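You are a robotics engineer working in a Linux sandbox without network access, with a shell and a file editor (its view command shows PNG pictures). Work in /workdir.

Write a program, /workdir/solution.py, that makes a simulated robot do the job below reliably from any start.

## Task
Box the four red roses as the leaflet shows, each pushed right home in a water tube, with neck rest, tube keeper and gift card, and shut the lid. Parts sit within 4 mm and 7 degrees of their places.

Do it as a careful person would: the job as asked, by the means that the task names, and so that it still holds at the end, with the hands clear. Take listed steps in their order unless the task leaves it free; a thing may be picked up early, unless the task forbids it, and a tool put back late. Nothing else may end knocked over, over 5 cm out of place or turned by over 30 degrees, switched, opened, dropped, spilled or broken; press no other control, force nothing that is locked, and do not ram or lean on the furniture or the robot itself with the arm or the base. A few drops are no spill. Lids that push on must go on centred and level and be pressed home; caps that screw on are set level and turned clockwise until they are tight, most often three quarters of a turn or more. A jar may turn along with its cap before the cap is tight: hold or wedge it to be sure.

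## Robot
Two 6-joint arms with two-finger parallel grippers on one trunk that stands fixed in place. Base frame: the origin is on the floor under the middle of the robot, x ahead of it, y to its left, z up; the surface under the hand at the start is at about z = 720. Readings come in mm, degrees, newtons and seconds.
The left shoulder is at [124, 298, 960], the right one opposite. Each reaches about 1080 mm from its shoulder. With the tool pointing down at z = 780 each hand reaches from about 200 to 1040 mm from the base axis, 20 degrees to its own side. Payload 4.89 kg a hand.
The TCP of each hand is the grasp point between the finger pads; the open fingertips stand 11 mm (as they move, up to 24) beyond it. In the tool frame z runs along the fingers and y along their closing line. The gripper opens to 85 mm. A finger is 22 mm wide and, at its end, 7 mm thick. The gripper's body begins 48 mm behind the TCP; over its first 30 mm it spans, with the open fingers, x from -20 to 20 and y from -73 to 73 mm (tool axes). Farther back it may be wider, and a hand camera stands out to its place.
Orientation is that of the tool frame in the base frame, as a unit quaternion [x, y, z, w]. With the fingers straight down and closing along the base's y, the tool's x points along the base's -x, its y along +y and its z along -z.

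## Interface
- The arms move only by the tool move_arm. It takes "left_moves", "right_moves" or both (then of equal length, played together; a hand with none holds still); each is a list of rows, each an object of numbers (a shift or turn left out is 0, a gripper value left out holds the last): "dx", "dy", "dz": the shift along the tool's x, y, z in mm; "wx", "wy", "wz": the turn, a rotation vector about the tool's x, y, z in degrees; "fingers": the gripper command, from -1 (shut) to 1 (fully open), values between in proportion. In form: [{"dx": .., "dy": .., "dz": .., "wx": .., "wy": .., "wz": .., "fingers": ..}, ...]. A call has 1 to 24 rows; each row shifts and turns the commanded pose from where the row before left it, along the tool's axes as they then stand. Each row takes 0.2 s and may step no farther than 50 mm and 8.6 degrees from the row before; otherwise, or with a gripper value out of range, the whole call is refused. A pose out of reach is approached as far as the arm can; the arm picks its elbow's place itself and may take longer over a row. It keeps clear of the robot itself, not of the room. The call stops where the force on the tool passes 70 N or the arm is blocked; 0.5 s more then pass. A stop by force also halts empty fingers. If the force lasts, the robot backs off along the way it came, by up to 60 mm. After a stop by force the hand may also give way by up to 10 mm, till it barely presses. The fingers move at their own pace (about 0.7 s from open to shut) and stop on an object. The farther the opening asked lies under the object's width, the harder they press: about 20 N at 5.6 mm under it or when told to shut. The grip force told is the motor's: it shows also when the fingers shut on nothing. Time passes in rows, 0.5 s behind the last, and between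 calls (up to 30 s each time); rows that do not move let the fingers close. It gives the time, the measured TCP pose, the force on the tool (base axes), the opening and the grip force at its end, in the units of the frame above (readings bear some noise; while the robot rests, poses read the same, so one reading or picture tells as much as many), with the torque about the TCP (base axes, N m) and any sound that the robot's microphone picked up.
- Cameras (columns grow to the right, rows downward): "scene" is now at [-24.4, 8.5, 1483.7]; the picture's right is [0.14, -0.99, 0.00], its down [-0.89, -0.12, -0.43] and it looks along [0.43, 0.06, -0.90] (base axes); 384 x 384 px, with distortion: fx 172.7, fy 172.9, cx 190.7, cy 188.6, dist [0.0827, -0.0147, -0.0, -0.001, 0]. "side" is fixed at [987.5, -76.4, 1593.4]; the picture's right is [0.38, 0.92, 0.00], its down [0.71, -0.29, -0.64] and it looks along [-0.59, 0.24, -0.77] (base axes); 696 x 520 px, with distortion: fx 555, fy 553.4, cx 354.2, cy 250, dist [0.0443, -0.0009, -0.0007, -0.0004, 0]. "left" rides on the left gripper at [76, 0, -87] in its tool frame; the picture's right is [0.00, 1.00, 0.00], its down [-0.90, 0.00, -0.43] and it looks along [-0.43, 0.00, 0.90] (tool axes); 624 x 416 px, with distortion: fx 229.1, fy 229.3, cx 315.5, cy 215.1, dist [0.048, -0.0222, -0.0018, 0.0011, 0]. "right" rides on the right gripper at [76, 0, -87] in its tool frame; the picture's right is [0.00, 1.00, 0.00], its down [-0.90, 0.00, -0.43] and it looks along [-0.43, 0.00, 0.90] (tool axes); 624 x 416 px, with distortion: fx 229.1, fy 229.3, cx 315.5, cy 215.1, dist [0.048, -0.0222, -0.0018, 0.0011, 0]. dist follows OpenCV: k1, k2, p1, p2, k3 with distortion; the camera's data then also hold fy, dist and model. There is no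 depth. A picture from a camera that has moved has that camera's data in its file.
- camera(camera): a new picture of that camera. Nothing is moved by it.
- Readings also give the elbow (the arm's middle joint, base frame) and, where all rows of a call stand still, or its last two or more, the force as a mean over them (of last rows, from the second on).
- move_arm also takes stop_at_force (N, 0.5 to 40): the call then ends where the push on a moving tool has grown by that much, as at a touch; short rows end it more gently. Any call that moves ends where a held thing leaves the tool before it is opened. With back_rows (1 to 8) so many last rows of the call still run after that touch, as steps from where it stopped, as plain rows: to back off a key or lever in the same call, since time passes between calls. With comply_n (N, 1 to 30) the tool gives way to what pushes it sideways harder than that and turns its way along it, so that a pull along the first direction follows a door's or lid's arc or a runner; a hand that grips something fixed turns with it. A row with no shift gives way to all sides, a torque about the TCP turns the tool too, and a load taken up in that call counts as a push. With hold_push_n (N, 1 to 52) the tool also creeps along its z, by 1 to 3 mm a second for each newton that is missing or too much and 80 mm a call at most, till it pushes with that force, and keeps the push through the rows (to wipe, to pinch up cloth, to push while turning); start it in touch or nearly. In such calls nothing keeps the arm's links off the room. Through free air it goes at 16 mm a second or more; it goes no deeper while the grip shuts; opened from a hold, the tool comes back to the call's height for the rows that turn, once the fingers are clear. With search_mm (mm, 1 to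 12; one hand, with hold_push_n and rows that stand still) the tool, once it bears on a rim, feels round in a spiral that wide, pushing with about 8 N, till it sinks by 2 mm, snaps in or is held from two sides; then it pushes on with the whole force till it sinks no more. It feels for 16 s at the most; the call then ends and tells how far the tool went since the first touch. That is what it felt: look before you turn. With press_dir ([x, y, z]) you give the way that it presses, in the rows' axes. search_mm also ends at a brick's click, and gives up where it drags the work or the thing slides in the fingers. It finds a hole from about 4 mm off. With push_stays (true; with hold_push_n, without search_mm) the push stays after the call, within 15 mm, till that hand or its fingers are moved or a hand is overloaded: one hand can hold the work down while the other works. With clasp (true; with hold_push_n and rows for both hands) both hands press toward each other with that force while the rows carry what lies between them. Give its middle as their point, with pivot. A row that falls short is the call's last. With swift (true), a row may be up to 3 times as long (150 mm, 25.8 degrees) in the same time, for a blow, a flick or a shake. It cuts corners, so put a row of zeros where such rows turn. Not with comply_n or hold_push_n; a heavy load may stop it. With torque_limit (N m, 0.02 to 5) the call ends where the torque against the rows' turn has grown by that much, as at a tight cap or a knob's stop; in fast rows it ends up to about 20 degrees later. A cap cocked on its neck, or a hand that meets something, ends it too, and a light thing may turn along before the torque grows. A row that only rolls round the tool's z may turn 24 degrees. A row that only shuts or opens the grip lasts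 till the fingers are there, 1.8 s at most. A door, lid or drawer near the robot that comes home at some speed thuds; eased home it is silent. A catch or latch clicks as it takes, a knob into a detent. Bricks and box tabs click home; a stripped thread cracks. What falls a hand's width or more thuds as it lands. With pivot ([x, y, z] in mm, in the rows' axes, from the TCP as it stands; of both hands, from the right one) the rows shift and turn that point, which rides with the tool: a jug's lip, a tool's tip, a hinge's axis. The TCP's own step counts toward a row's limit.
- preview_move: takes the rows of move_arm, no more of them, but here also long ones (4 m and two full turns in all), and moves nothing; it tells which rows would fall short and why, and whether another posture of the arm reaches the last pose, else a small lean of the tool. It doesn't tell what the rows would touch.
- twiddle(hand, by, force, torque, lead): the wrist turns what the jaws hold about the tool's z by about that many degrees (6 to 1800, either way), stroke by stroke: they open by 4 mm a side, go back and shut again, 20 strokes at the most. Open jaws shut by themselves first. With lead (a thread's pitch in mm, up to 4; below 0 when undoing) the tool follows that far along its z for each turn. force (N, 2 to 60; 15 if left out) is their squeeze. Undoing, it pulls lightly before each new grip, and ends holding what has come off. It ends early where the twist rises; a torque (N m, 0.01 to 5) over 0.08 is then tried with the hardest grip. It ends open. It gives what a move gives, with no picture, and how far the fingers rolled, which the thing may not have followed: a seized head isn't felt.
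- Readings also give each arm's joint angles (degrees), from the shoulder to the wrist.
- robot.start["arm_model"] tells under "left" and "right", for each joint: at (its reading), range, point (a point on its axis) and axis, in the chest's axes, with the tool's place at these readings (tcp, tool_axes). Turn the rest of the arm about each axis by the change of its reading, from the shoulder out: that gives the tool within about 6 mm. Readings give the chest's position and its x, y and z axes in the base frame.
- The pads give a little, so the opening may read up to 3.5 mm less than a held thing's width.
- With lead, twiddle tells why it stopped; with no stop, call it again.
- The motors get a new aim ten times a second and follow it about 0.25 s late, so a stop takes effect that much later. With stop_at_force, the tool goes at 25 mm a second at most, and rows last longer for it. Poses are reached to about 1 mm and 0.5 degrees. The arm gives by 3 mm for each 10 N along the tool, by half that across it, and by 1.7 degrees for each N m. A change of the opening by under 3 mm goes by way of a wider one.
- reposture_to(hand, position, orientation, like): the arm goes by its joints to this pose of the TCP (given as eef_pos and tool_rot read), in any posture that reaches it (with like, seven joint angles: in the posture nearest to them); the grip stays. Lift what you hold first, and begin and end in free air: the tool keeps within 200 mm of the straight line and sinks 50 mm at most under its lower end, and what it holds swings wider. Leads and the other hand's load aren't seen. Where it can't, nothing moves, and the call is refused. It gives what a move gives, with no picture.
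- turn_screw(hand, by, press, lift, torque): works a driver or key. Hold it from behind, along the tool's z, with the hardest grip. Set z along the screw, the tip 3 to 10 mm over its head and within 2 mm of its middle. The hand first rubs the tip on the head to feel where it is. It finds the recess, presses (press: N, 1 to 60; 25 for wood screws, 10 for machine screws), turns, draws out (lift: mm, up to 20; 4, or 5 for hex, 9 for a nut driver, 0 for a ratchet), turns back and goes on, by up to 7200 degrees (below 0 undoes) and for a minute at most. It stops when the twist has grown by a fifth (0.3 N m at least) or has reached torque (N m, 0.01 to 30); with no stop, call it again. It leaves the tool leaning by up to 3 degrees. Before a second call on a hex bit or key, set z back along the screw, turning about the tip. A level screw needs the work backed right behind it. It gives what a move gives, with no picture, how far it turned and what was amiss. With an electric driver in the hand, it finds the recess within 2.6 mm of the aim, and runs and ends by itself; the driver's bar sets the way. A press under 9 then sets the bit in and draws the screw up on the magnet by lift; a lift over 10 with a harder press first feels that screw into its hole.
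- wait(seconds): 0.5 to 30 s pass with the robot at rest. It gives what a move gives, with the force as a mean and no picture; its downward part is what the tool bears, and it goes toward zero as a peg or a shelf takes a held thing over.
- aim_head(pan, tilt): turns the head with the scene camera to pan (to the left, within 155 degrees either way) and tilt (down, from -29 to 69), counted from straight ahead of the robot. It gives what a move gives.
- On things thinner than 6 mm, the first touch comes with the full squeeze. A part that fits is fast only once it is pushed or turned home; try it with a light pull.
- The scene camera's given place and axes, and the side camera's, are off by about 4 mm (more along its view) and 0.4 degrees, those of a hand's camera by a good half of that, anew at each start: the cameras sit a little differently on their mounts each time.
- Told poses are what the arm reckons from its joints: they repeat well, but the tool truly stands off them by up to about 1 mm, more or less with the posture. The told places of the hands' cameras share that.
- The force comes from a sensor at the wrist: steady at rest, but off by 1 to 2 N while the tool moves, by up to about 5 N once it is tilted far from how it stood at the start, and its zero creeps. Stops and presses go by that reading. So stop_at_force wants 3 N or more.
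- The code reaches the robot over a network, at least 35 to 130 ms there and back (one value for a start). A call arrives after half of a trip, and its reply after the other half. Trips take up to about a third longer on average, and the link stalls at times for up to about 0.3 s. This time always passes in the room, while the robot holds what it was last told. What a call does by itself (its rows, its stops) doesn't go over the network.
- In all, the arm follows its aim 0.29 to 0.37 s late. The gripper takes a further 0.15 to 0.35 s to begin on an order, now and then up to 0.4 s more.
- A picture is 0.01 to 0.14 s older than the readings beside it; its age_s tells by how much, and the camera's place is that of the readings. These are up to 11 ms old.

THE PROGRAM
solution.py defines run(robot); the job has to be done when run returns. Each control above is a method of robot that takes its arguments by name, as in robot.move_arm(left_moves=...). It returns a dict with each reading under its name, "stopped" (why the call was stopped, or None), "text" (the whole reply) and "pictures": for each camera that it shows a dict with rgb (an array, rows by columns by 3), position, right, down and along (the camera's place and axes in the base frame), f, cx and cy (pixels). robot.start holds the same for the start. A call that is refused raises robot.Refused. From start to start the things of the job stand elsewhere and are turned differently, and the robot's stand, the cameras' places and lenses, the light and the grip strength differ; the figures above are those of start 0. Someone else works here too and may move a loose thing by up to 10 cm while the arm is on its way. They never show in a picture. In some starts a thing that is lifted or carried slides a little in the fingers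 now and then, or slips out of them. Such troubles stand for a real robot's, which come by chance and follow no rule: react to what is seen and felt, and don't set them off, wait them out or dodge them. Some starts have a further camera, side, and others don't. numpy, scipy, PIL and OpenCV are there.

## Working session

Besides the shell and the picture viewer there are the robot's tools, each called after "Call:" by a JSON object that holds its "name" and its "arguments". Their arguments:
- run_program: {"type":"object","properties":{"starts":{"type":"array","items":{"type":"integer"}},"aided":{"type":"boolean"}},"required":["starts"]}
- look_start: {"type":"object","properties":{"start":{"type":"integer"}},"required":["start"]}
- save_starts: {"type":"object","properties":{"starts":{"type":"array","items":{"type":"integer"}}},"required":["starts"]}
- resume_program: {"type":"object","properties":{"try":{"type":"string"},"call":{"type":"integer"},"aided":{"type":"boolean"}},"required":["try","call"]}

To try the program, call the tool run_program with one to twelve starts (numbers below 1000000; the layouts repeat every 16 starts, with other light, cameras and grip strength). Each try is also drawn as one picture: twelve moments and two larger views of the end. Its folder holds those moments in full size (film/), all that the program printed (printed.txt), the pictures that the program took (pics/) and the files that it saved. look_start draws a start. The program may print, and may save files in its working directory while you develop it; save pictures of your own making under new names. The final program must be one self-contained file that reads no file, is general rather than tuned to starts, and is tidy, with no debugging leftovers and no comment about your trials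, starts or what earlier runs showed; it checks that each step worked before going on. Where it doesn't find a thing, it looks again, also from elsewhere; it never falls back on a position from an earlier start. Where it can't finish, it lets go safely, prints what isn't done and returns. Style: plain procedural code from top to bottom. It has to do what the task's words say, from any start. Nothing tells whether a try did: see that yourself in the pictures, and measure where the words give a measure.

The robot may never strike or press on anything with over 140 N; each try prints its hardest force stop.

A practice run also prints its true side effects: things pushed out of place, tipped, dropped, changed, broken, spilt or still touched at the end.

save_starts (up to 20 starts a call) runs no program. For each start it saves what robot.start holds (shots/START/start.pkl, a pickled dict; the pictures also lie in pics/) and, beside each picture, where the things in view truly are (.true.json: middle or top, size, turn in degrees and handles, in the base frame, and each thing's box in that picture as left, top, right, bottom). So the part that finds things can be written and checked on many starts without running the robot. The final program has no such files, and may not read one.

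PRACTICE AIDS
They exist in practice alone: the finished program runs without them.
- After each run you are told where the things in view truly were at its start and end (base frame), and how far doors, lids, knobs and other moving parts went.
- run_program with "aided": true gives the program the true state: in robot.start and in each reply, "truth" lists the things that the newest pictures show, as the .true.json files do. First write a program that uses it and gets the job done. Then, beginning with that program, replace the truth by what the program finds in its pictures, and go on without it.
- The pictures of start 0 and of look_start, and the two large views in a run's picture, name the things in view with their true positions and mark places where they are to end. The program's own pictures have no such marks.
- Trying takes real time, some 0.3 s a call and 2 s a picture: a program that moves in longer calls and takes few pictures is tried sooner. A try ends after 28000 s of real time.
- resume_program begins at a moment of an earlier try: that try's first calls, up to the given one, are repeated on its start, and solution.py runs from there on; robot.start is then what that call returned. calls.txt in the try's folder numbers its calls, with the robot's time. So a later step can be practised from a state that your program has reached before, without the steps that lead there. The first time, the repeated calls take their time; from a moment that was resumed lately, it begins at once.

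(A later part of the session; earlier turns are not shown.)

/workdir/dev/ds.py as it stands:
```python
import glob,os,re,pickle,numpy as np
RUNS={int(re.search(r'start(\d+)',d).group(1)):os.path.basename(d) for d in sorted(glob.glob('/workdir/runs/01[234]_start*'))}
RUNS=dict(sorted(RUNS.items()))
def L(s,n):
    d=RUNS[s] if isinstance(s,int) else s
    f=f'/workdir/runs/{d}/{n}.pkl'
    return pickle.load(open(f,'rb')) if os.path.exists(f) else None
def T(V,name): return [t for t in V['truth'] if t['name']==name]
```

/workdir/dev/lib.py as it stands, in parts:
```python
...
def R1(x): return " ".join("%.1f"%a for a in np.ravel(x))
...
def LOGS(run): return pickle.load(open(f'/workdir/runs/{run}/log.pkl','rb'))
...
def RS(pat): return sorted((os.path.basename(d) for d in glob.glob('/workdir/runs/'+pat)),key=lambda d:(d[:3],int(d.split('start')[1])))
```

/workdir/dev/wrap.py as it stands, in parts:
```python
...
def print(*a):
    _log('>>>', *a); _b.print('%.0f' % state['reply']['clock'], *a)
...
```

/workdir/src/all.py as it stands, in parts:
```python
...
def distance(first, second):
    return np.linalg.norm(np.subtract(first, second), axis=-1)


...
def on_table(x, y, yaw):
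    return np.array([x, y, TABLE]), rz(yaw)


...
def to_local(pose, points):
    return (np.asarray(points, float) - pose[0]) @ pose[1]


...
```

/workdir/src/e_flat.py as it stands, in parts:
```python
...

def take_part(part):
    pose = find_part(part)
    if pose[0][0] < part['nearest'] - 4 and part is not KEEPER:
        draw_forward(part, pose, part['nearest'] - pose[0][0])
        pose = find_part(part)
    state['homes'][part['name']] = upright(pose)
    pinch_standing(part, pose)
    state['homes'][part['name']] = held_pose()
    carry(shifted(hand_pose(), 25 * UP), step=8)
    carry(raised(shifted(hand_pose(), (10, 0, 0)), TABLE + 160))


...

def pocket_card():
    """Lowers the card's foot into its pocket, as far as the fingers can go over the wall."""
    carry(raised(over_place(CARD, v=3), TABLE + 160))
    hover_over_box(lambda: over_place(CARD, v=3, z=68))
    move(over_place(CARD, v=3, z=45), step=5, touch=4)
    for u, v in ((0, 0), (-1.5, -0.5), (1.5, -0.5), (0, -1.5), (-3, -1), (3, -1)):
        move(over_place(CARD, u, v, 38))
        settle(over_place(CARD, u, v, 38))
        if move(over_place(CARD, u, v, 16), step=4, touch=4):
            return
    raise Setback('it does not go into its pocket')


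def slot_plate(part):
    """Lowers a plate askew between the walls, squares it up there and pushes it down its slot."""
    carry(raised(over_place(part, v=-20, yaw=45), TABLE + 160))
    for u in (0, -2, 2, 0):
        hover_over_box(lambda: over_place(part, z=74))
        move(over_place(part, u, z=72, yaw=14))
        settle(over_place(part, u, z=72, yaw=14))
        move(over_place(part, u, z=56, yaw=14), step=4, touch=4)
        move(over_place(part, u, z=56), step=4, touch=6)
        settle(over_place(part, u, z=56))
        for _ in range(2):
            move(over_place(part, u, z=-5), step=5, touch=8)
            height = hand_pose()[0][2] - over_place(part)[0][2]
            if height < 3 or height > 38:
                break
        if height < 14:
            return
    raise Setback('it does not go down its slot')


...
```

Call:
{"name": "run_program", "arguments": {"starts": [19,20,21,23,24,25,26,27,28,29,30,31], "aided": true}}

```text
start 19: the program ran to its end; ended at 608 s after 404 calls; force stops 0; side effects: none; picture: runs/024_start19/film.png
truly, at the start (base frame, mm): long rose box middle [394.0, 71.0, 752.0], turned -89.0 degrees; neck rest middle [220.0, 155.0, 745.0], turned -81.0 degrees; tube keeper middle [256.0, 161.0, 753.0], turned -81.0 degrees; gift card middle [258.0, -34.0, 753.0], turned -102.0 degrees; water tube middle [349.0, 307.0, 766.0], turned -85.0 degrees; water tube middle [395.0, 312.0, 766.0], turned -85.0 degrees; water tube middle [441.0, 316.0, 766.0], turned -85.0 degrees; water tube middle [486.0, 320.0, 766.0], turned -85.0 degrees; long red rose middle [382.0, -164.0, 733.0], turned 0.0 degrees; short red rose middle [347.0, -207.0, 734.0], turned 0.0 degrees; long red rose middle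 [382.0, -250.0, 733.0], turned 0.0 degrees; short red rose middle [347.0, -293.0, 734.0], turned 0.0 degrees; rose box lid middle [512.0, 72.0, 863.0], turned to 112.0 degrees (shut 0.0, open 112.0); rose box leaflet middle [715.0, 11.0, 853.0], turned -89.0 degrees; satin reel middle [880.0, 305.0, 733.0], turned 180.0 degrees; satin reel middle [868.0, 215.0, 733.0], turned 180.0 degrees
truly, at the end (base frame, mm): long rose box middle [394.0, 71.0, 752.0], turned -89.0 degrees; neck rest middle [394.0, 59.0, 743.0], turned -179.0 degrees; tube keeper middle [392.0, 216.0, 751.0], turned -179.0 degrees; water tube middle [443.0, 211.0, 750.0], turned -179.0 degrees; water tube middle [410.0, 209.0, 752.0], turned -179.0 degrees; water tube middle [374.0, 208.0, 750.0], turned -179.0 degrees; water tube middle [342.0, 209.0, 752.0], turned -179.0 degrees; long red rose middle [343.0, 68.0, 750.0], turned 176.0 degrees; short red rose middle [376.0, 102.0, 750.0], turned 1.0 degrees; long red rose middle [411.0, 69.0, 750.0], turned 25.0 degrees; short red rose middle [445.0, 106.0, 750.0], turned 1.0 degrees; rose box lid middle [393.0, 71.0, 786.0], turned to -0.0 degrees (shut 0.0, open 112.0); slotted block middle [238.0, 158.0, 729.0], turned -81.0 degrees; card holder middle [261.0, -34.0, 728.0], turned -102.0 degrees; tube rack middle [417.0, 312.0, 738.0], turned -85.0 degrees; rose box leaflet middle [715.0, 11.0, 853.0], turned -89.0 degrees
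truly, parts that move: rose box lid turns from 0 (shut) to 112 (open) degrees: 112 at the start, -0 to 112 on the way, -0 at the end
424 rose 4: it has slid in the fingers.
608 The roses are boxed and the lid is shut.

start 20: the program ran to its end; ended at 601 s after 398 calls; force stops 0; side effects: none; picture: runs/024_start20/film.png
truly, at the start (base frame, mm): long rose box middle [516.0, -84.0, 752.0], turned -93.0 degrees; neck rest middle [337.0, 3.0, 745.0], turned -94.0 degrees; tube keeper middle [373.0, 0.0, 753.0], turned -94.0 degrees; gift card middle [326.0, -205.0, 753.0], turned -85.0 degrees; water tube middle [287.0, 156.0, 766.0], turned -85.0 degrees; water tube middle [333.0, 160.0, 766.0], turned -85.0 degrees; water tube middle [379.0, 165.0, 766.0], turned -85.0 degrees; water tube middle [425.0, 169.0, 766.0], turned -85.0 degrees; long red rose middle [432.0, -314.0, 733.0], turned 0.0 degrees; short red rose middle [397.0, -357.0, 734.0], turned 0.0 degrees; long red rose middle [432.0, -400.0, 733.0], turned 0.0 degrees; short red rose middle [397.0, -443.0, 734.0], turned 0.0 degrees; rose box lid middle [634.0, -90.0, 863.0], turned to 112.0 degrees (shut 0.0, open 112.0); rose box leaflet middle [732.0, -185.0, 853.0], turned -90.0 degrees; slotted block middle [355.0, 1.0, 729.0], turned -94.0 degrees; tube rack middle [356.0, 163.0, 738.0], turned -85.0 degrees
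truly, at the end (base frame, mm): long rose box middle [517.0, -83.0, 752.0], turned -93.0 degrees; neck rest middle [518.0, -95.0, 743.0], turned 177.0 degrees; tube keeper middle [525.0, 62.0, 751.0], turned 177.0 degrees; gift card middle [441.0, -36.0, 751.0], turned -92.0 degrees; water tube middle [575.0, 52.0, 750.0], turned 178.0 degrees; water tube middle [542.0, 55.0, 752.0], turned 178.0 degrees; water tube middle [507.0, 56.0, 750.0], turned 178.0 degrees; water tube middle [473.0, 58.0, 752.0], turned 178.0 degrees; long red rose middle [466.0, -82.0, 750.0], turned 174.0 degrees; short red rose middle [503.0, -50.0, 750.0], turned -2.0 degrees; long red rose middle [536.0, -85.0, 750.0], turned 15.0 degrees; short red rose middle [571.0, -53.0, 750.0], turned -2.0 degrees; rose box lid middle [516.0, -83.0, 786.0], turned to -0.0 degrees (shut 0.0, open 112.0); slotted block middle [355.0, 1.0, 729.0], turned -94.0 degrees; card holder middle [328.0, -204.0, 728.0], turned -84.0 degrees; tube rack middle [361.0, 165.0, 738.0], turned -84.0 degrees
truly, parts that move: rose box lid turns from 0 (shut) to 112 (open) degrees: 112 at the start, -0 to 112 on the way, -0 at the end
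601 The roses are boxed and the lid is shut.

start 21: the program ran to its end; ended at 597 s after 395 calls; force stops 0; side effects: none; picture: runs/024_start21/film.png
truly, at the start (base frame, mm): long rose box middle [401.0, 111.0, 752.0], turned -90.0 degrees; neck rest middle [235.0, 224.0, 745.0], turned -87.0 degrees; tube keeper middle [271.0, 225.0, 753.0], turned -87.0 degrees; gift card middle [241.0, -31.0, 753.0], turned -97.0 degrees; water tube middle [328.0, 352.0, 766.0], turned -88.0 degrees; water tube middle [374.0, 354.0, 766.0], turned -88.0 degrees; water tube middle [420.0, 355.0, 766.0], turned -88.0 degrees; water tube middle [466.0, 357.0, 766.0], turned -88.0 degrees; long red rose middle [382.0, -114.0, 733.0], turned 0.0 degrees; short red rose middle [347.0, -157.0, 734.0], turned 0.0 degrees; long red rose middle [382.0, -200.0, 733.0], turned 0.0 degrees; short red rose middle [347.0, -243.0, 734.0], turned 0.0 degrees; rose box lid middle [518.0, 112.0, 863.0], turned to 112.0 degrees (shut 0.0, open 112.0); rose box leaflet middle [616.0, 180.0, 853.0], turned -91.0 degrees; tube rack middle [397.0, 355.0, 738.0], turned -88.0 degrees; satin reel middle [880.0, 355.0, 733.0], turned 180.0 degrees
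truly, at the end (base frame, mm): long rose box middle [402.0, 112.0, 752.0], turned -90.0 degrees; neck rest middle [402.0, 100.0, 743.0], turned 180.0 degrees; tube keeper middle [402.0, 257.0, 751.0], turned 180.0 degrees; gift card middle [322.0, 155.0, 751.0], turned -90.0 degrees; water tube middle [452.0, 250.0, 750.0], turned -180.0 degrees; water tube middle [419.0, 250.0, 752.0], turned -179.0 degrees; water tube middle [384.0, 251.0, 750.0], turned -180.0 degrees; water tube middle [351.0, 251.0, 752.0], turned -180.0 degrees; long red rose middle [350.0, 110.0, 750.0], turned 176.0 degrees; short red rose middle [385.0, 145.0, 750.0], turned 1.0 degrees; long red rose middle [420.0, 110.0, 750.0], turned 16.0 degrees; short red rose middle [453.0, 145.0, 750.0], turned 0.0 degrees; rose box lid middle [401.0, 112.0, 786.0], turned to -0.0 degrees (shut 0.0, open 112.0); slotted block middle [253.0, 224.0, 729.0], turned -87.0 degrees; card holder middle [243.0, -32.0, 728.0], turned -97.0 degrees; tube rack middle [397.0, 355.0, 738.0], turned -88.0 degrees
truly, parts that move: rose box lid turns from 0 (shut) to 112 (open) degrees: 112 at the start, -0 to 112 on the way, -0 at the end
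597 The roses are boxed and the lid is shut.

start 23: the program ran to its end; ended at 583 s after 412 calls; force stops 0; side effects: none; picture: runs/024_start23/film.png
truly, at the start (base frame, mm): long rose box middle [461.0, 58.0, 752.0], turned -90.0 degrees; neck rest middle [273.0, 115.0, 745.0], turned -95.0 degrees; tube keeper middle [308.0, 112.0, 753.0], turned -95.0 degrees; gift card middle [303.0, -31.0, 753.0], turned -105.0 degrees; water tube middle [361.0, 304.0, 766.0], turned -85.0 degrees; water tube middle [407.0, 307.0, 766.0], turned -85.0 degrees; water tube middle [453.0, 311.0, 766.0], turned -85.0 degrees; water tube middle [499.0, 314.0, 766.0], turned -85.0 degrees; long red rose middle [382.0, -164.0, 733.0], turned 0.0 degrees; short red rose middle [347.0, -207.0, 734.0], turned 0.0 degrees; long red rose middle [382.0, -250.0, 733.0], turned 0.0 degrees; short red rose middle [347.0, -293.0, 734.0], turned 0.0 degrees; rose box lid middle [578.0, 59.0, 863.0], turned to 112.0 degrees (shut 0.0, open 112.0); rose box leaflet middle [706.0, 70.0, 853.0], turned -86.0 degrees; tube rack middle [430.0, 309.0, 738.0], turned -85.0 degrees; satin reel middle [880.0, 305.0, 733.0], turned 180.0 degrees
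truly, at the end (base frame, mm): long rose box middle [461.0, 59.0, 752.0], turned -90.0 degrees; neck rest middle [462.0, 48.0, 743.0], turned -180.0 degrees; tube keeper middle [461.0, 205.0, 751.0], turned -180.0 degrees; gift card middle [381.0, 103.0, 751.0], turned -90.0 degrees; water tube middle [513.0, 198.0, 750.0], turned -179.0 degrees; water tube middle [477.0, 198.0, 752.0], turned -179.0 degrees; water tube middle [443.0, 198.0, 750.0], turned -180.0 degrees; water tube middle [411.0, 198.0, 752.0], turned -180.0 degrees; long red rose middle [410.0, 57.0, 750.0], turned 176.0 degrees; short red rose middle [444.0, 92.0, 750.0], turned 2.0 degrees; long red rose middle [478.0, 58.0, 750.0], turned 50.0 degrees; short red rose middle [514.0, 93.0, 750.0], turned 1.0 degrees; rose box lid middle [460.0, 59.0, 786.0], turned to -0.0 degrees (shut 0.0, open 112.0); slotted block middle [291.0, 114.0, 729.0], turned -95.0 degrees; card holder middle [307.0, -31.0, 728.0], turned -105.0 degrees; tube rack middle [430.0, 308.0, 738.0], turned -85.0 degrees
truly, parts that move: rose box lid turns from 0 (shut) to 112 (open) degrees: 112 at the start, -0 to 112 on the way, -0 at the end
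583 The roses are boxed and the lid is shut.

start 24: the program ran to its end; ended at 606 s after 411 calls; force stops 0; side effects: none; picture: runs/024_start24/film.png
truly, at the start (base frame, mm): long rose box middle [486.0, 22.0, 752.0], turned -91.0 degrees; neck rest middle [309.0, 150.0, 745.0], turned -76.0 degrees; tube keeper middle [343.0, 159.0, 753.0], turned -76.0 degrees; gift card middle [287.0, -98.0, 753.0], turned -96.0 degrees; water tube middle [394.0, 264.0, 758.0], turned -133.0 degrees; water tube middle [479.0, 269.0, 766.0], turned -84.0 degrees; water tube middle [525.0, 274.0, 766.0], turned -84.0 degrees; water tube middle [570.0, 278.0, 766.0], turned -84.0 degrees; long red rose middle [432.0, -214.0, 733.0], turned 0.0 degrees; short red rose middle [397.0, -257.0, 734.0], turned 0.0 degrees; long red rose middle [432.0, -300.0, 733.0], turned 0.0 degrees; short red rose middle [396.0, -343.0, 734.0], turned 0.0 degrees; rose box lid middle [603.0, 19.0, 863.0], turned to 112.0 degrees (shut 0.0, open 112.0); rose box leaflet middle [735.0, 25.0, 853.0], turned -88.0 degrees; tube rack middle [502.0, 271.0, 738.0], turned -84.0 degrees; slotted block middle [326.0, 154.0, 729.0], turned -76.0 degrees
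truly, at the end (base frame, mm): long rose box middle [485.0, 21.0, 752.0], turned -91.0 degrees; neck rest middle [486.0, 9.0, 743.0], turned 180.0 degrees; tube keeper middle [487.0, 167.0, 751.0], turned 179.0 degrees; gift card middle [407.0, 65.0, 751.0], turned -90.0 degrees; water tube middle [539.0, 157.0, 750.0], turned 179.0 degrees; water tube middle [504.0, 158.0, 752.0], turned 180.0 degrees; water tube middle [469.0, 159.0, 750.0], turned 180.0 degrees; water tube middle [436.0, 160.0, 752.0], turned 180.0 degrees; long red rose middle [435.0, 20.0, 750.0], turned 175.0 degrees; short red rose middle [469.0, 53.0, 750.0], turned 0.0 degrees; long red rose middle [503.0, 18.0, 750.0], turned 16.0 degrees; short red rose middle [537.0, 51.0, 750.0], turned 0.0 degrees; rose box lid middle [484.0, 21.0, 786.0], turned to -0.0 degrees (shut 0.0, open 112.0); slotted block middle [326.0, 154.0, 729.0], turned -76.0 degrees; card holder middle [289.0, -98.0, 728.0], turned -95.0 degrees; tube rack middle [499.0, 268.0, 738.0], turned -84.0 degrees
truly, parts that move: rose box lid turns from 0 (shut) to 112 (open) degrees: 112 at the start, -0 to 112 on the way, -0 at the end
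606 The roses are boxed and the lid is shut.

start 25: the program ran to its end; ended at 590 s after 392 calls; force stops 0; side effects: none; picture: runs/024_start25/film.png
truly, at the start (base frame, mm): long rose box middle [446.0, 21.0, 752.0], turned -94.0 degrees; neck rest middle [252.0, 192.0, 745.0], turned -91.0 degrees; tube keeper middle [288.0, 192.0, 753.0], turned -91.0 degrees; gift card middle [246.0, -77.0, 753.0], turned -108.0 degrees; water tube middle [351.0, 257.0, 766.0], turned -85.0 degrees; water tube middle [397.0, 261.0, 766.0], turned -85.0 degrees; water tube middle [443.0, 265.0, 766.0], turned -85.0 degrees; water tube middle [528.0, 250.0, 758.0], turned -158.0 degrees; long red rose middle [382.0, -214.0, 733.0], turned 0.0 degrees; short red rose middle [347.0, -257.0, 734.0], turned 0.0 degrees; long red rose middle [382.0, -300.0, 733.0], turned 0.0 degrees; short red rose middle [346.0, -343.0, 734.0], turned 0.0 degrees; rose box lid middle [563.0, 12.0, 863.0], turned to 112.0 degrees (shut 0.0, open 112.0); rose box leaflet middle [697.0, -58.0, 853.0], turned -87.0 degrees; tube rack middle [420.0, 263.0, 738.0], turned -85.0 degrees; slotted block middle [270.0, 192.0, 729.0], turned -91.0 degrees
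truly, at the end (base frame, mm): long rose box middle [446.0, 21.0, 752.0], turned -95.0 degrees; neck rest middle [444.0, 9.0, 743.0], turned 175.0 degrees; tube keeper middle [457.0, 165.0, 751.0], turned 175.0 degrees; gift card middle [371.0, 70.0, 751.0], turned -95.0 degrees; water tube middle [508.0, 155.0, 750.0], turned 175.0 degrees; water tube middle [474.0, 158.0, 752.0], turned 175.0 degrees; water tube middle [440.0, 162.0, 750.0], turned 175.0 degrees; water tube middle [405.0, 164.0, 752.0], turned -7.0 degrees; long red rose middle [393.0, 24.0, 750.0], turned 172.0 degrees; short red rose middle [430.0, 56.0, 750.0], turned -2.0 degrees; long red rose middle [461.0, 18.0, 750.0], turned 41.0 degrees; short red rose middle [499.0, 50.0, 750.0], turned -5.0 degrees; rose box lid middle [445.0, 21.0, 786.0], turned to -0.0 degrees (shut 0.0, open 112.0); card holder middle [249.0, -78.0, 728.0], turned -108.0 degrees; slotted block middle [270.0, 192.0, 729.0], turned -91.0 degrees; tube rack middle [420.0, 263.0, 738.0], turned -85.0 degrees
truly, parts that move: rose box lid turns from 0 (shut) to 112 (open) degrees: 112 at the start, -0 to 112 on the way, -0 at the end
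590 The roses are boxed and the lid is shut.

start 26: the program ran to its end; ended at 649 s after 431 calls; force stops 0; side effects: none; picture: runs/024_start26/film.png
truly, at the start (base frame, mm): long rose box middle [571.0, 23.0, 752.0], turned -92.0 degrees; neck rest middle [394.0, 115.0, 745.0], turned -84.0 degrees; tube keeper middle [429.0, 119.0, 753.0], turned -84.0 degrees; gift card middle [314.0, -95.0, 753.0], turned -87.0 degrees; water tube middle [431.0, 257.0, 766.0], turned -83.0 degrees; water tube middle [477.0, 263.0, 766.0], turned -83.0 degrees; water tube middle [522.0, 268.0, 766.0], turned -83.0 degrees; water tube middle [568.0, 274.0, 766.0], turned -83.0 degrees; long red rose middle [482.0, -214.0, 733.0], turned 0.0 degrees; short red rose middle [447.0, -257.0, 734.0], turned 0.0 degrees; long red rose middle [482.0, -300.0, 733.0], turned 0.0 degrees; short red rose middle [446.0, -343.0, 734.0], turned 0.0 degrees; rose box lid middle [688.0, 18.0, 863.0], turned to 112.0 degrees (shut 0.0, open 112.0); tube rack middle [499.0, 266.0, 738.0], turned -83.0 degrees; slotted block middle [411.0, 117.0, 729.0], turned -84.0 degrees; rose box leaflet middle [796.0, 10.0, 853.0], turned -96.0 degrees
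truly, at the end (base frame, mm): long rose box middle [570.0, 23.0, 752.0], turned -92.0 degrees; neck rest middle [570.0, 10.0, 743.0], turned 178.0 degrees; tube keeper middle [576.0, 168.0, 751.0], turned 178.0 degrees; gift card middle [493.0, 68.0, 751.0], turned -93.0 degrees; water tube middle [627.0, 158.0, 750.0], turned 178.0 degrees; water tube middle [593.0, 161.0, 752.0], turned 178.0 degrees; water tube middle [557.0, 161.0, 750.0], turned 178.0 degrees; water tube middle [525.0, 162.0, 752.0], turned 178.0 degrees; long red rose middle [520.0, 21.0, 750.0], turned 173.0 degrees; short red rose middle [554.0, 56.0, 750.0], turned -2.0 degrees; long red rose middle [587.0, 20.0, 750.0], turned 57.0 degrees; short red rose middle [624.0, 52.0, 750.0], turned -1.0 degrees; rose box lid middle [569.0, 23.0, 786.0], turned to -0.0 degrees (shut 0.0, open 112.0); slotted block middle [411.0, 117.0, 729.0], turned -84.0 degrees; card holder middle [317.0, -95.0, 728.0], turned -86.0 degrees; tube rack middle [499.0, 266.0, 738.0], turned -83.0 degrees
truly, parts that move: rose box lid turns from 0 (shut) to 112 (open) degrees: 112 at the start, -0 to 112 on the way, -0 at the end
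191 rose 1: it has slid in the fingers.
649 The roses are boxed and the lid is shut.

start 27: the program ran to its end; ended at 714 s after 467 calls; force stops 0; side effects: none; picture: runs/024_start27/film.png
truly, at the start (base frame, mm): long rose box middle [510.0, 18.0, 752.0], turned -90.0 degrees; neck rest middle [337.0, 132.0, 745.0], turned -96.0 degrees; tube keeper middle [373.0, 128.0, 753.0], turned -96.0 degrees; gift card middle [339.0, -116.0, 753.0], turned -117.0 degrees; water tube middle [426.0, 265.0, 766.0], turned -94.0 degrees; water tube middle [472.0, 262.0, 766.0], turned -94.0 degrees; water tube middle [518.0, 259.0, 766.0], turned -94.0 degrees; water tube middle [563.0, 255.0, 766.0], turned -94.0 degrees; long red rose middle [482.0, -214.0, 733.0], turned 0.0 degrees; short red rose middle [447.0, -257.0, 734.0], turned 0.0 degrees; long red rose middle [482.0, -300.0, 733.0], turned 0.0 degrees; short red rose middle [446.0, -343.0, 734.0], turned 0.0 degrees; rose box lid middle [627.0, 18.0, 863.0], turned to 112.0 degrees (shut 0.0, open 112.0); tube rack middle [495.0, 260.0, 738.0], turned -94.0 degrees; slotted block middle [355.0, 130.0, 729.0], turned -96.0 degrees; rose box leaflet middle [754.0, 73.0, 853.0], turned -86.0 degrees
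truly, at the end (base frame, mm): long rose box middle [509.0, 18.0, 752.0], turned -90.0 degrees; neck rest middle [510.0, 6.0, 743.0], turned -180.0 degrees; tube keeper middle [509.0, 164.0, 751.0], turned -180.0 degrees; gift card middle [431.0, 61.0, 751.0], turned -90.0 degrees; water tube middle [560.0, 157.0, 750.0], turned -180.0 degrees; water tube middle [526.0, 156.0, 752.0], turned -179.0 degrees; water tube middle [493.0, 156.0, 750.0], turned -180.0 degrees; water tube middle [458.0, 155.0, 752.0], turned -179.0 degrees; long red rose middle [458.0, 15.0, 750.0], turned 177.0 degrees; short red rose middle [494.0, 50.0, 750.0], turned 176.0 degrees; long red rose middle [527.0, 16.0, 750.0], turned 23.0 degrees; short red rose middle [561.0, 51.0, 750.0], turned 0.0 degrees; rose box lid middle [508.0, 18.0, 786.0], turned to -0.0 degrees (shut 0.0, open 112.0); slotted block middle [354.0, 130.0, 729.0], turned -96.0 degrees; card holder middle [341.0, -118.0, 728.0], turned -117.0 degrees; tube rack middle [494.0, 260.0, 738.0], turned -94.0 degrees
truly, parts that move: rose box lid turns from 0 (shut) to 112 (open) degrees: 112 at the start, -0 to 112 on the way, -0 at the end
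209 rose 1: it has slid in the fingers.
714 The roses are boxed and the lid is shut.

start 28: the program ran to its end; ended at 621 s after 412 calls; force stops 0; side effects: none; picture: runs/024_start28/film.png
truly, at the start (base frame, mm): long rose box middle [405.0, 67.0, 752.0], turned -94.0 degrees; neck rest middle [208.0, 168.0, 745.0], turned -94.0 degrees; tube keeper middle [243.0, 165.0, 753.0], turned -94.0 degrees; gift card middle [243.0, -12.0, 753.0], turned -122.0 degrees; water tube middle [299.0, 307.0, 766.0], turned -89.0 degrees; water tube middle [345.0, 308.0, 766.0], turned -89.0 degrees; water tube middle [391.0, 309.0, 766.0], turned -89.0 degrees; water tube middle [437.0, 309.0, 766.0], turned -89.0 degrees; long red rose middle [382.0, -164.0, 733.0], turned 0.0 degrees; short red rose middle [347.0, -207.0, 734.0], turned 0.0 degrees; long red rose middle [382.0, -250.0, 733.0], turned 0.0 degrees; short red rose middle [347.0, -293.0, 734.0], turned 0.0 degrees; rose box lid middle [522.0, 59.0, 863.0], turned to 112.0 degrees (shut 0.0, open 112.0); rose box leaflet middle [705.0, 74.0, 853.0], turned -95.0 degrees; satin reel middle [880.0, 305.0, 733.0], turned 180.0 degrees; satin reel middle [868.0, 215.0, 733.0], turned 180.0 degrees
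truly, at the end (base frame, mm): long rose box middle [405.0, 67.0, 752.0], turned -94.0 degrees; neck rest middle [404.0, 55.0, 743.0], turned 176.0 degrees; tube keeper middle [416.0, 212.0, 751.0], turned 176.0 degrees; gift card middle [331.0, 116.0, 751.0], turned -94.0 degrees; water tube middle [465.0, 203.0, 750.0], turned 176.0 degrees; water tube middle [433.0, 205.0, 752.0], turned 176.0 degrees; water tube middle [398.0, 207.0, 750.0], turned 176.0 degrees; water tube middle [365.0, 210.0, 752.0], turned 176.0 degrees; long red rose middle [354.0, 70.0, 750.0], turned 172.0 degrees; short red rose middle [391.0, 102.0, 750.0], turned -1.0 degrees; long red rose middle [422.0, 64.0, 750.0], turned 15.0 degrees; short red rose middle [458.0, 98.0, 750.0], turned -4.0 degrees; rose box lid middle [404.0, 67.0, 786.0], turned to -0.0 degrees (shut 0.0, open 112.0); card holder middle [246.0, -14.0, 728.0], turned -122.0 degrees; slotted block middle [230.0, 166.0, 729.0], turned -94.0 degrees; tube rack middle [368.0, 308.0, 738.0], turned -89.0 degrees
truly, parts that move: rose box lid turns from 0 (shut) to 112 (open) degrees: 112 at the start, -0 to 112 on the way, -0 at the end
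621 The roses are boxed and the lid is shut.

start 29: the program ran to its end; ended at 712 s after 460 calls; force stops 0; side effects: none; picture: runs/024_start29/film.png
truly, at the start (base frame, mm): long rose box middle [421.0, -31.0, 752.0], turned -87.0 degrees; neck rest middle [251.0, 66.0, 745.0], turned -93.0 degrees; tube keeper middle [287.0, 64.0, 753.0], turned -93.0 degrees; gift card middle [246.0, -168.0, 753.0], turned -112.0 degrees; water tube middle [372.0, 229.0, 766.0], turned -95.0 degrees; water tube middle [418.0, 225.0, 766.0], turned -95.0 degrees; water tube middle [464.0, 221.0, 766.0], turned -95.0 degrees; water tube middle [510.0, 217.0, 766.0], turned -95.0 degrees; long red rose middle [332.0, -264.0, 733.0], turned 0.0 degrees; short red rose middle [297.0, -307.0, 734.0], turned 0.0 degrees; long red rose middle [332.0, -350.0, 733.0], turned 0.0 degrees; short red rose middle [297.0, -393.0, 734.0], turned 0.0 degrees; rose box lid middle [538.0, -24.0, 863.0], turned to 112.0 degrees (shut 0.0, open 112.0); rose box leaflet middle [652.0, -132.0, 853.0], turned -86.0 degrees; satin reel middle [830.0, 205.0, 733.0], turned -180.0 degrees; tube rack middle [441.0, 223.0, 738.0], turned -95.0 degrees
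truly, at the end (base frame, mm): long rose box middle [421.0, -31.0, 752.0], turned -86.0 degrees; neck rest middle [422.0, -43.0, 743.0], turned -177.0 degrees; tube keeper middle [412.0, 114.0, 751.0], turned -177.0 degrees; gift card middle [339.0, 6.0, 751.0], turned -87.0 degrees; water tube middle [463.0, 110.0, 750.0], turned -176.0 degrees; water tube middle [429.0, 109.0, 752.0], turned -176.0 degrees; water tube middle [395.0, 105.0, 750.0], turned -176.0 degrees; water tube middle [362.0, 104.0, 752.0], turned -176.0 degrees; long red rose middle [370.0, -36.0, 750.0], turned -180.0 degrees; short red rose middle [402.0, 0.0, 750.0], turned 171.0 degrees; long red rose middle [438.0, -31.0, 750.0], turned 31.0 degrees; short red rose middle [470.0, 4.0, 750.0], turned 4.0 degrees; rose box lid middle [420.0, -31.0, 786.0], turned to -0.0 degrees (shut 0.0, open 112.0); slotted block middle [269.0, 65.0, 729.0], turned -93.0 degrees; card holder middle [249.0, -169.0, 728.0], turned -112.0 degrees; tube rack middle [441.0, 223.0, 738.0], turned -95.0 degrees
truly, parts that move: rose box lid turns from 0 (shut) to 112 (open) degrees: 112 at the start, -0 to 112 on the way, -0 at the end
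189 rose 1: it has slid in the fingers.
340 rose 2: it has slid in the fingers.
712 The roses are boxed and the lid is shut.

start 30: the program ran to its end; ended at 564 s after 380 calls; force stops 0; side effects: none; picture: runs/024_start30/film.png
truly, at the start (base frame, mm): long rose box middle [477.0, -23.0, 752.0], turned -91.0 degrees; neck rest middle [266.0, 17.0, 745.0], turned -94.0 degrees; tube keeper middle [302.0, 15.0, 753.0], turned -94.0 degrees; gift card middle [335.0, -131.0, 753.0], turned -83.0 degrees; water tube middle [330.0, 232.0, 758.0], turned 166.0 degrees; water tube middle [442.0, 219.0, 766.0], turned -92.0 degrees; water tube middle [488.0, 218.0, 766.0], turned -92.0 degrees; water tube middle [533.0, 217.0, 766.0], turned -92.0 degrees; long red rose middle [432.0, -264.0, 733.0], turned 0.0 degrees; short red rose middle [397.0, -307.0, 734.0], turned 0.0 degrees; long red rose middle [432.0, -350.0, 733.0], turned 0.0 degrees; short red rose middle [396.0, -393.0, 734.0], turned 0.0 degrees; rose box lid middle [595.0, -25.0, 863.0], turned to 112.0 degrees (shut 0.0, open 112.0); tube rack middle [465.0, 219.0, 738.0], turned -92.0 degrees; satin reel middle [930.0, 205.0, 733.0], turned 180.0 degrees; satin reel middle [918.0, 115.0, 733.0], turned 180.0 degrees
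truly, at the end (base frame, mm): long rose box middle [478.0, -23.0, 752.0], turned -91.0 degrees; neck rest middle [478.0, -36.0, 743.0], turned 179.0 degrees; tube keeper middle [481.0, 122.0, 751.0], turned 179.0 degrees; gift card middle [401.0, 21.0, 751.0], turned -91.0 degrees; water tube middle [531.0, 113.0, 750.0], turned -1.0 degrees; water tube middle [498.0, 115.0, 752.0], turned 179.0 degrees; water tube middle [464.0, 116.0, 750.0], turned 179.0 degrees; water tube middle [430.0, 117.0, 752.0], turned 179.0 degrees; long red rose middle [427.0, -24.0, 750.0], turned 175.0 degrees; short red rose middle [461.0, 11.0, 750.0], turned 177.0 degrees; long red rose middle [494.0, -25.0, 750.0], turned 22.0 degrees; short red rose middle [529.0, 7.0, 750.0], turned -1.0 degrees; rose box lid middle [477.0, -23.0, 786.0], turned to -0.0 degrees (shut 0.0, open 112.0); slotted block middle [284.0, 16.0, 729.0], turned -94.0 degrees; card holder middle [338.0, -130.0, 728.0], turned -83.0 degrees; tube rack middle [465.0, 219.0, 738.0], turned -92.0 degrees
truly, parts that move: rose box lid turns from 0 (shut) to 112 (open) degrees: 112 at the start, -0 to 112 on the way, -0 at the end
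564 The roses are boxed and the lid is shut.

start 31: the program ran to its end; ended at 808 s after 538 calls; force stops 0; side effects: none; picture: runs/024_start31/film.png
truly, at the start (base frame, mm): long rose box middle [514.0, 27.0, 752.0], turned -91.0 degrees; neck rest middle [337.0, 168.0, 745.0], turned -68.0 degrees; tube keeper middle [371.0, 181.0, 753.0], turned -68.0 degrees; gift card middle [312.0, -94.0, 753.0], turned -97.0 degrees; water tube middle [467.0, 280.0, 766.0], turned -91.0 degrees; water tube middle [513.0, 279.0, 766.0], turned -91.0 degrees; water tube middle [559.0, 278.0, 766.0], turned -91.0 degrees; water tube middle [605.0, 278.0, 766.0], turned -91.0 degrees; long red rose middle [482.0, -214.0, 733.0], turned 0.0 degrees; short red rose middle [447.0, -257.0, 734.0], turned 0.0 degrees; long red rose middle [482.0, -300.0, 733.0], turned 0.0 degrees; short red rose middle [446.0, -343.0, 734.0], turned 0.0 degrees; rose box lid middle [632.0, 25.0, 863.0], turned to 112.0 degrees (shut 0.0, open 112.0); tube rack middle [536.0, 279.0, 738.0], turned -91.0 degrees; slotted block middle [354.0, 175.0, 729.0], turned -68.0 degrees; rose box leaflet middle [783.0, -60.0, 853.0], turned -90.0 degrees
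truly, at the end (base frame, mm): long rose box middle [514.0, 27.0, 752.0], turned -91.0 degrees; neck rest middle [514.0, 15.0, 743.0], turned 179.0 degrees; tube keeper middle [518.0, 172.0, 751.0], turned 178.0 degrees; gift card middle [437.0, 70.0, 751.0], turned -92.0 degrees; water tube middle [570.0, 163.0, 750.0], turned 179.0 degrees; water tube middle [535.0, 165.0, 752.0], turned 179.0 degrees; water tube middle [501.0, 166.0, 750.0], turned 178.0 degrees; water tube middle [467.0, 167.0, 752.0], turned 179.0 degrees; long red rose middle [463.0, 27.0, 750.0], turned 175.0 degrees; short red rose middle [498.0, 60.0, 750.0], turned 175.0 degrees; long red rose middle [531.0, 25.0, 750.0], turned 71.0 degrees; short red rose middle [567.0, 58.0, 750.0], turned -1.0 degrees; rose box lid middle [513.0, 27.0, 786.0], turned to -0.0 degrees (shut 0.0, open 112.0); slotted block middle [354.0, 175.0, 729.0], turned -68.0 degrees; card holder middle [315.0, -94.0, 728.0], turned -97.0 degrees; tube rack middle [537.0, 280.0, 738.0], turned -91.0 degrees
truly, parts that move: rose box lid turns from 0 (shut) to 112 (open) degrees: 112 at the start, -0 to 112 on the way, -0 at the end
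357 rose 3: it has slid in the fingers.
498 rose 4: it has slid in the fingers.
561 rose 4: it has slid in the fingers.
614 rose 4: it slipped out of the fingers.
808 The roses are boxed and the lid is shut.
```

```bash
cd /workdir && ls runs/024_start19 | grep -v '^v[0-9]' && ls runs/024_start19/film | head -30 && cat > dev/score.py <<'E'
from lib import *
import sys
PL={'neck rest':[(11.8,0,23.2)],'tube keeper':[(-145,0,31.2)],'gift card':[(-42.7,-78.7,31.2)]}
for run in RS(sys.argv[1]):
    Lg=LOGS(run);last={}
    for l in Lg:
        if l[5]:
            g={}
            for t in l[5]: g.setdefault(t['name'],[]).append(t)
            b=g.get('long rose box')
            if not b: continue
            box=on_table(*b[0]['centre'][:2],b[0]['yaw'])
            for k,ts in g.items():
                if len(ts)>=len(last.get(k,(0,[]))[1]): last[k]=(l[1],[to_local(box,t['centre']) for t in ts],ts)
    s=run
    for k,p in PL.items(): s+=' | %s %s'%(k[-4:],R1(last[k][1][0]-p[0]))
    s+=' | tubes '+' '.join('(%.0f %.0f %.0f)'%tuple(p) for p in sorted(last['water tube'][1],key=lambda p:-p[1]))
    s+=' | roses '+' '.join('(%.0f %.0f %.0f)'%tuple(p) for p in sorted(last['long red rose'][1]+last['short red rose'][1],key=lambda p:-p[1]))
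    print(s)
E
cd dev && python score.py '024_*'
```

```text
calls.txt
film
film.png
log.pkl
out.txt
pics
printed.txt
solution.py
00_0s.png
01_27s.png
02_53s.png
03_94s.png
04_117s.png
05_151s.png
06_188s.png
07_237s.png
08_293s.png
09_406s.png
10_503s.png
11_608s.png
024_start19 | rest 0.2 -0.2 -0.2 | eper -0.0 0.5 -0.2 | card -0.7 -0.6 -0.2 | tubes (-139 51 30) (-138 18 32) (-137 -18 30) (-139 -50 32) | roses (-34 52 30) (2 17 30) (-31 -17 30) (2 -51 30)
024_start20 | rest 0.1 1.6 -0.2 | eper -0.2 0.4 -0.2 | card -0.3 0.3 -0.2 | tubes (-138 51 30) (-139 18 32) (-138 -17 30) (-139 -51 32) | roses (-33 52 30) (1 19 30) (-32 -16 30) (2 -51 30)
024_start21 | rest 0.2 -0.0 -0.2 | eper 0.0 0.0 -0.2 | card -0.3 -1.3 -0.2 | tubes (-138 50 30) (-138 17 32) (-139 -18 30) (-139 -51 32) | roses (-33 51 30) (2 18 30) (-33 -17 30) (2 -52 30)
024_start23 | rest -0.8 1.0 -0.2 | eper -1.0 0.0 -0.2 | card -1.3 -1.3 -0.2 | tubes (-139 52 30) (-139 16 32) (-139 -18 30) (-139 -50 32) | roses (-34 53 30) (1 17 30) (-33 -17 30) (2 -51 30)
024_start24 | rest 0.2 1.2 -0.2 | eper -1.0 -0.5 -0.2 | card 0.1 -0.1 -0.2 | tubes (-137 52 30) (-137 17 32) (-138 -18 30) (-138 -51 32) | roses (-31 51 30) (3 18 30) (-32 -17 30) (2 -50 30)
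024_start25 | rest 0.3 -0.9 -0.2 | eper 0.6 -1.6 -0.2 | card 0.4 -0.3 -0.2 | tubes (-139 50 30) (-139 16 32) (-140 -18 30) (-139 -53 32) | roses (-34 50 30) (2 15 30) (-33 -19 30) (2 -53 30)
024_start26 | rest 1.2 0.5 -0.2 | eper -0.1 0.9 -0.2 | card 0.4 0.2 -0.2 | tubes (-137 52 30) (-139 18 32) (-137 -18 30) (-137 -50 32) | roses (-31 53 30) (2 17 30) (-32 -17 30) (4 -50 30)
024_start27 | rest 0.2 1.0 -0.2 | eper -1.0 0.0 -0.2 | card -0.3 0.7 -0.2 | tubes (-139 51 30) (-138 17 32) (-138 -16 30) (-137 -51 32) | roses (-33 52 30) (2 18 30) (-32 -15 30) (3 -51 30)
024_start28 | rest 0.2 -0.2 -0.2 | eper -0.4 0.9 -0.2 | card -1.0 1.5 -0.2 | tubes (-140 50 30) (-140 18 32) (-139 -17 30) (-140 -50 32) | roses (-35 51 30) (2 17 30) (-34 -16 30) (1 -51 30)
024_start29 | rest 0.2 0.2 -0.2 | eper -0.3 1.1 -0.2 | card 0.1 -0.5 -0.2 | tubes (-138 52 30) (-139 18 32) (-137 -16 30) (-139 -49 32) | roses (-31 51 30) (1 17 30) (-32 -17 30) (1 -51 30)
024_start30 | rest 1.2 0.2 -0.2 | eper -0.0 0.5 -0.2 | card 0.1 0.9 -0.2 | tubes (-137 51 30) (-138 18 32) (-139 -16 30) (-139 -50 32) | roses (-31 50 30) (2 16 30) (-34 -18 30) (2 -51 30)
024_start31 | rest 0.2 0.2 -0.2 | eper -0.0 1.5 -0.2 | card 1.1 1.0 -0.2 | tubes (-137 54 30) (-138 19 32) (-139 -15 30) (-139 -49 32) | roses (-32 52 30) (2 17 30) (-33 -17 30) (1 -51 30)
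```

View /workdir/runs/024_start19/film.png

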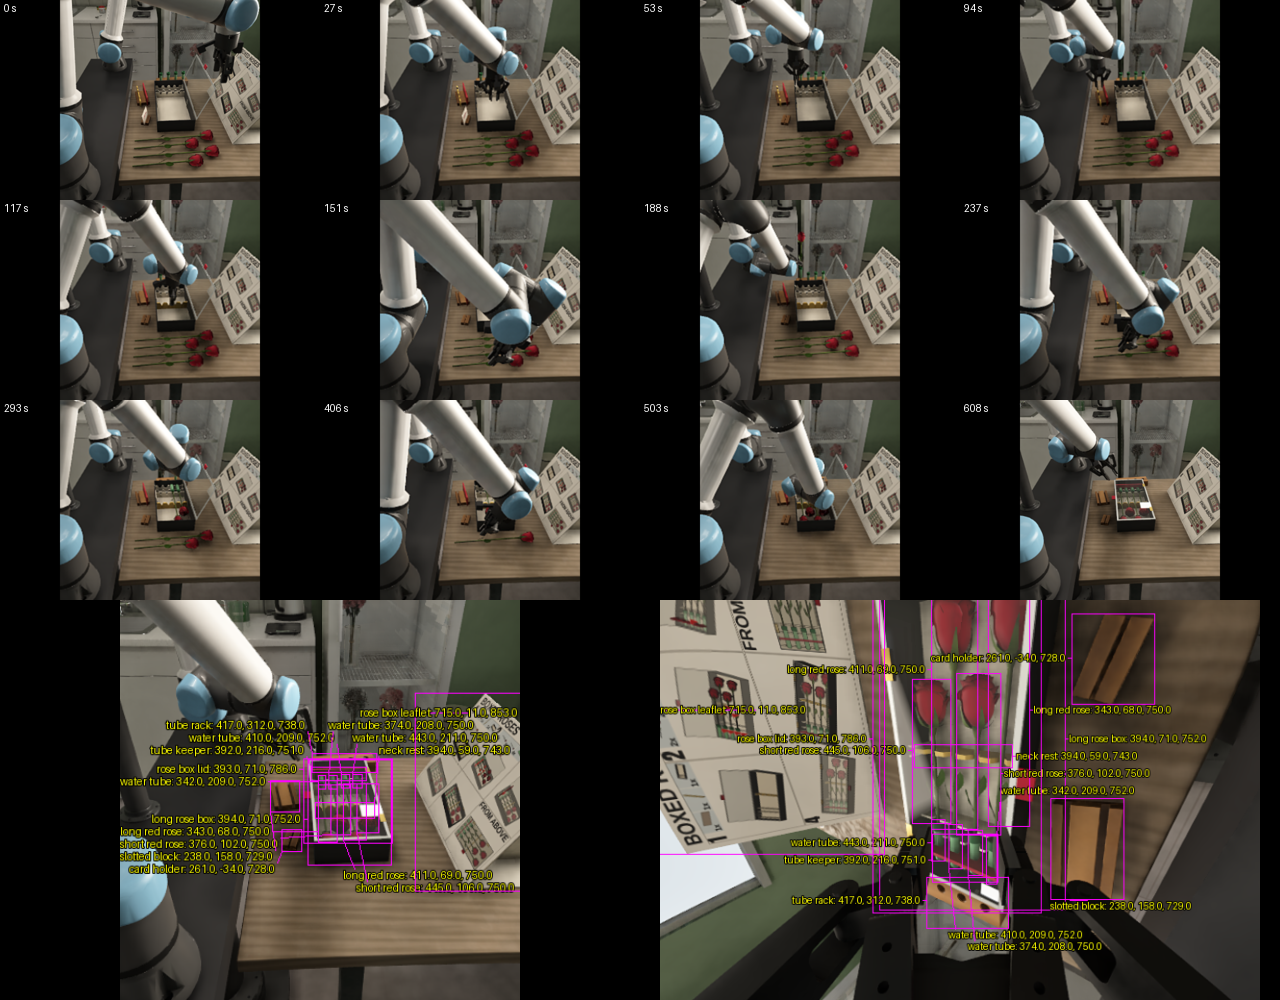

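```bash
cd /workdir/dev && cat slides.py; grep -h '>>>' ../runs/020_*/out.txt ../runs/024_*/out.txt | cut -c8- | sort | uniq -c | sort -rn | head -30; grep -h 'heard' ../runs/024_*/out.txt | cut -c8- | sort | uniq -c | sort -rn | head -20
```

```text
import pickle,numpy as np,sys
def ana(run,tag,name):
    L=pickle.load(open(f'/workdir/runs/{run}/log.pkl','rb'));last=None
    for n,t,tg,p,R,gap,T,txt in L:
        if tg!=tag or gap>8 or n=='camera':continue
        c=[x for x in T if name in x['name']]
        if not c:continue
        x=min(c,key=lambda x:np.linalg.norm(R.T@(x['centre']-p)-(last if last is not None else [-50,0,-10] if 'rose' in name else [0,0,35])));q=R.T@(x['centre']-p);last=q
        print('  ',t,np.round(p),np.round(q,1),x['yaw'],x['tilt'],gap,'F' if txt else '')
if __name__=='__main__':
    for a in (('013_start3','r0','rose'),('013_start3','r1','red rose'),('013_start8','r3','red rose'),('013_start22','tube','keeper')):
        print(a);ana(*a)
    import glob
    for f in sorted(glob.glob('/workdir/runs/01[23]*/log.pkl')):
        L=pickle.load(open(f,'rb'));seen=[]
        for n,t,tg,p,R,gap,T,txt in L:
            if tg!='start':break
            for x in T:
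                k=(x['name'],)+tuple(x['centre'])
                if k not in seen:seen.append(k)
        from collections import Counter
        print(f,{k:v for k,v in Counter(k[0] for k in seen).items() if v!={'water tube':4,'long red rose':2,'short red rose':2}.get(k,1)})
     35 >>> tube keeper: it is not in sight.
     17 >>> The roses are boxed and the lid is shut.
      8 >>> rose 1: no such rose is in sight.
      8 >>> neck rest: it has moved.
      6 >>> rose 1: it has slid in the fingers.
      5 >>> tube keeper: it does not sit in its place.
      5 >>> rose 2: it has slid in the fingers.
      5 >>> Not done: tube keeper, lid
      3 >>> rose 4: it has slid in the fingers.
      3 >>> rose 3: it has slid in the fingers.
      2 >>> rose 4: it slipped out of the fingers.
      2 >>> rose 3: no such rose is in sight.
      2 >>> The right hand could not be cleared: the arm could not get there.
      1 >>> rose 1: it slipped out of the fingers.
      1 >>> Not done: rose 1, rose 2, rose 3, rose 4, tube keeper, lid
      1 >>> Not done: neck rest, rose 1, rose 2, rose 3, rose 4, tube keeper, lid
     48    heard: snap push_into_tube/move/move/play
      1    heard: thud shut_lid/move/move/play
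```

```bash
cd /workdir/dev && grep -l 'thud' ../runs/024_*/out.txt; cat > e26.py <<'E'
from lib import *
for run in RS('020_*')+RS('024_*'):
    Lg=LOGS(run);out=[]
    # flat slides
    cur=None
    for l in Lg:
        if not l[5]: continue
        if l[4]<7.5 and any(k in l[2] for k in ('take_part','pocket_card','slot_plate')) :
            c=[t for t in l[5] if t['name'] in ('gift card','neck rest','tube keeper')]
            if not c: continue
            t=min(c,key=lambda t:distance(t['centre'],l[3][0]));q=to_local(l[3],t['centre'])
            if distance(t['centre'],l[3][0])>60: continue
            if cur and cur[0]==t['name']:
                if distance(q,cur[1])>3 or abs(t['tilt']-cur[2])>4: out.append('%s t%.0f %s d(%s) tilt %d->%d'%(t['name'][-4:],l[1],l[2].split('/')[0],R1(q-cur[1]),cur[2],t['tilt']))
            cur=(t['name'],q,t['tilt'])
        elif l[4]>7.5: cur=None
    # jumps of untouched things
    last={}
    for l in Lg:
        for t in l[5] or []:
            if t['name'] in ('long rose box','tube rack','card holder','slotted block','rose box leaflet'):
                if t['name'] in last and distance(last[t['name']],t['centre'])>6: out.append('JUMP %s t%.0f %s %s'%(t['name'],l[1],l[2][:30],R1(np.subtract(t['centre'],last[t['name']]))))
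                last[t['name']]=t['centre']
    print(run,sum('>>> rose' in x for x in open(f'../runs/{run}/out.txt')),'; '.join(out))
E
python e26.py
```

```text
../runs/024_start23/out.txt
020_start0 2 JUMP card holder t47 take_part/draw_forward/move/mo 23.0 1.0 0.0; JUMP slotted block t131 take_part/draw_forward/move/mo 24.0 -2.0 0.0
020_start1 0 JUMP slotted block t115 take_part/draw_forward/move/mo 6.0 1.0 0.0
020_start3 1 
020_start4 2 eper t610 slot_plate d(-0.4 -0.7 5.6) tilt 0->1
020_start5 1 
020_start6 8 JUMP slotted block t108 take_part/draw_forward/move/mo 31.0 1.0 0.0
020_start8 2 
020_start10 2 
020_start11 0 
020_start14 1 
020_start15 1 rest t99 slot_plate d(0.9 0.2 3.9) tilt 1->0
020_start22 1 JUMP slotted block t118 take_part/draw_forward/move/mo 32.0 1.0 0.0
024_start19 1 
024_start20 0 
024_start21 0 
024_start23 0 
024_start24 0 
024_start25 0 
024_start26 1 
024_start27 1 
024_start28 0 
024_start29 2 eper t647 slot_plate d(-0.8 -0.1 4.5) tilt 0->0
024_start30 0 
024_start31 4 
```

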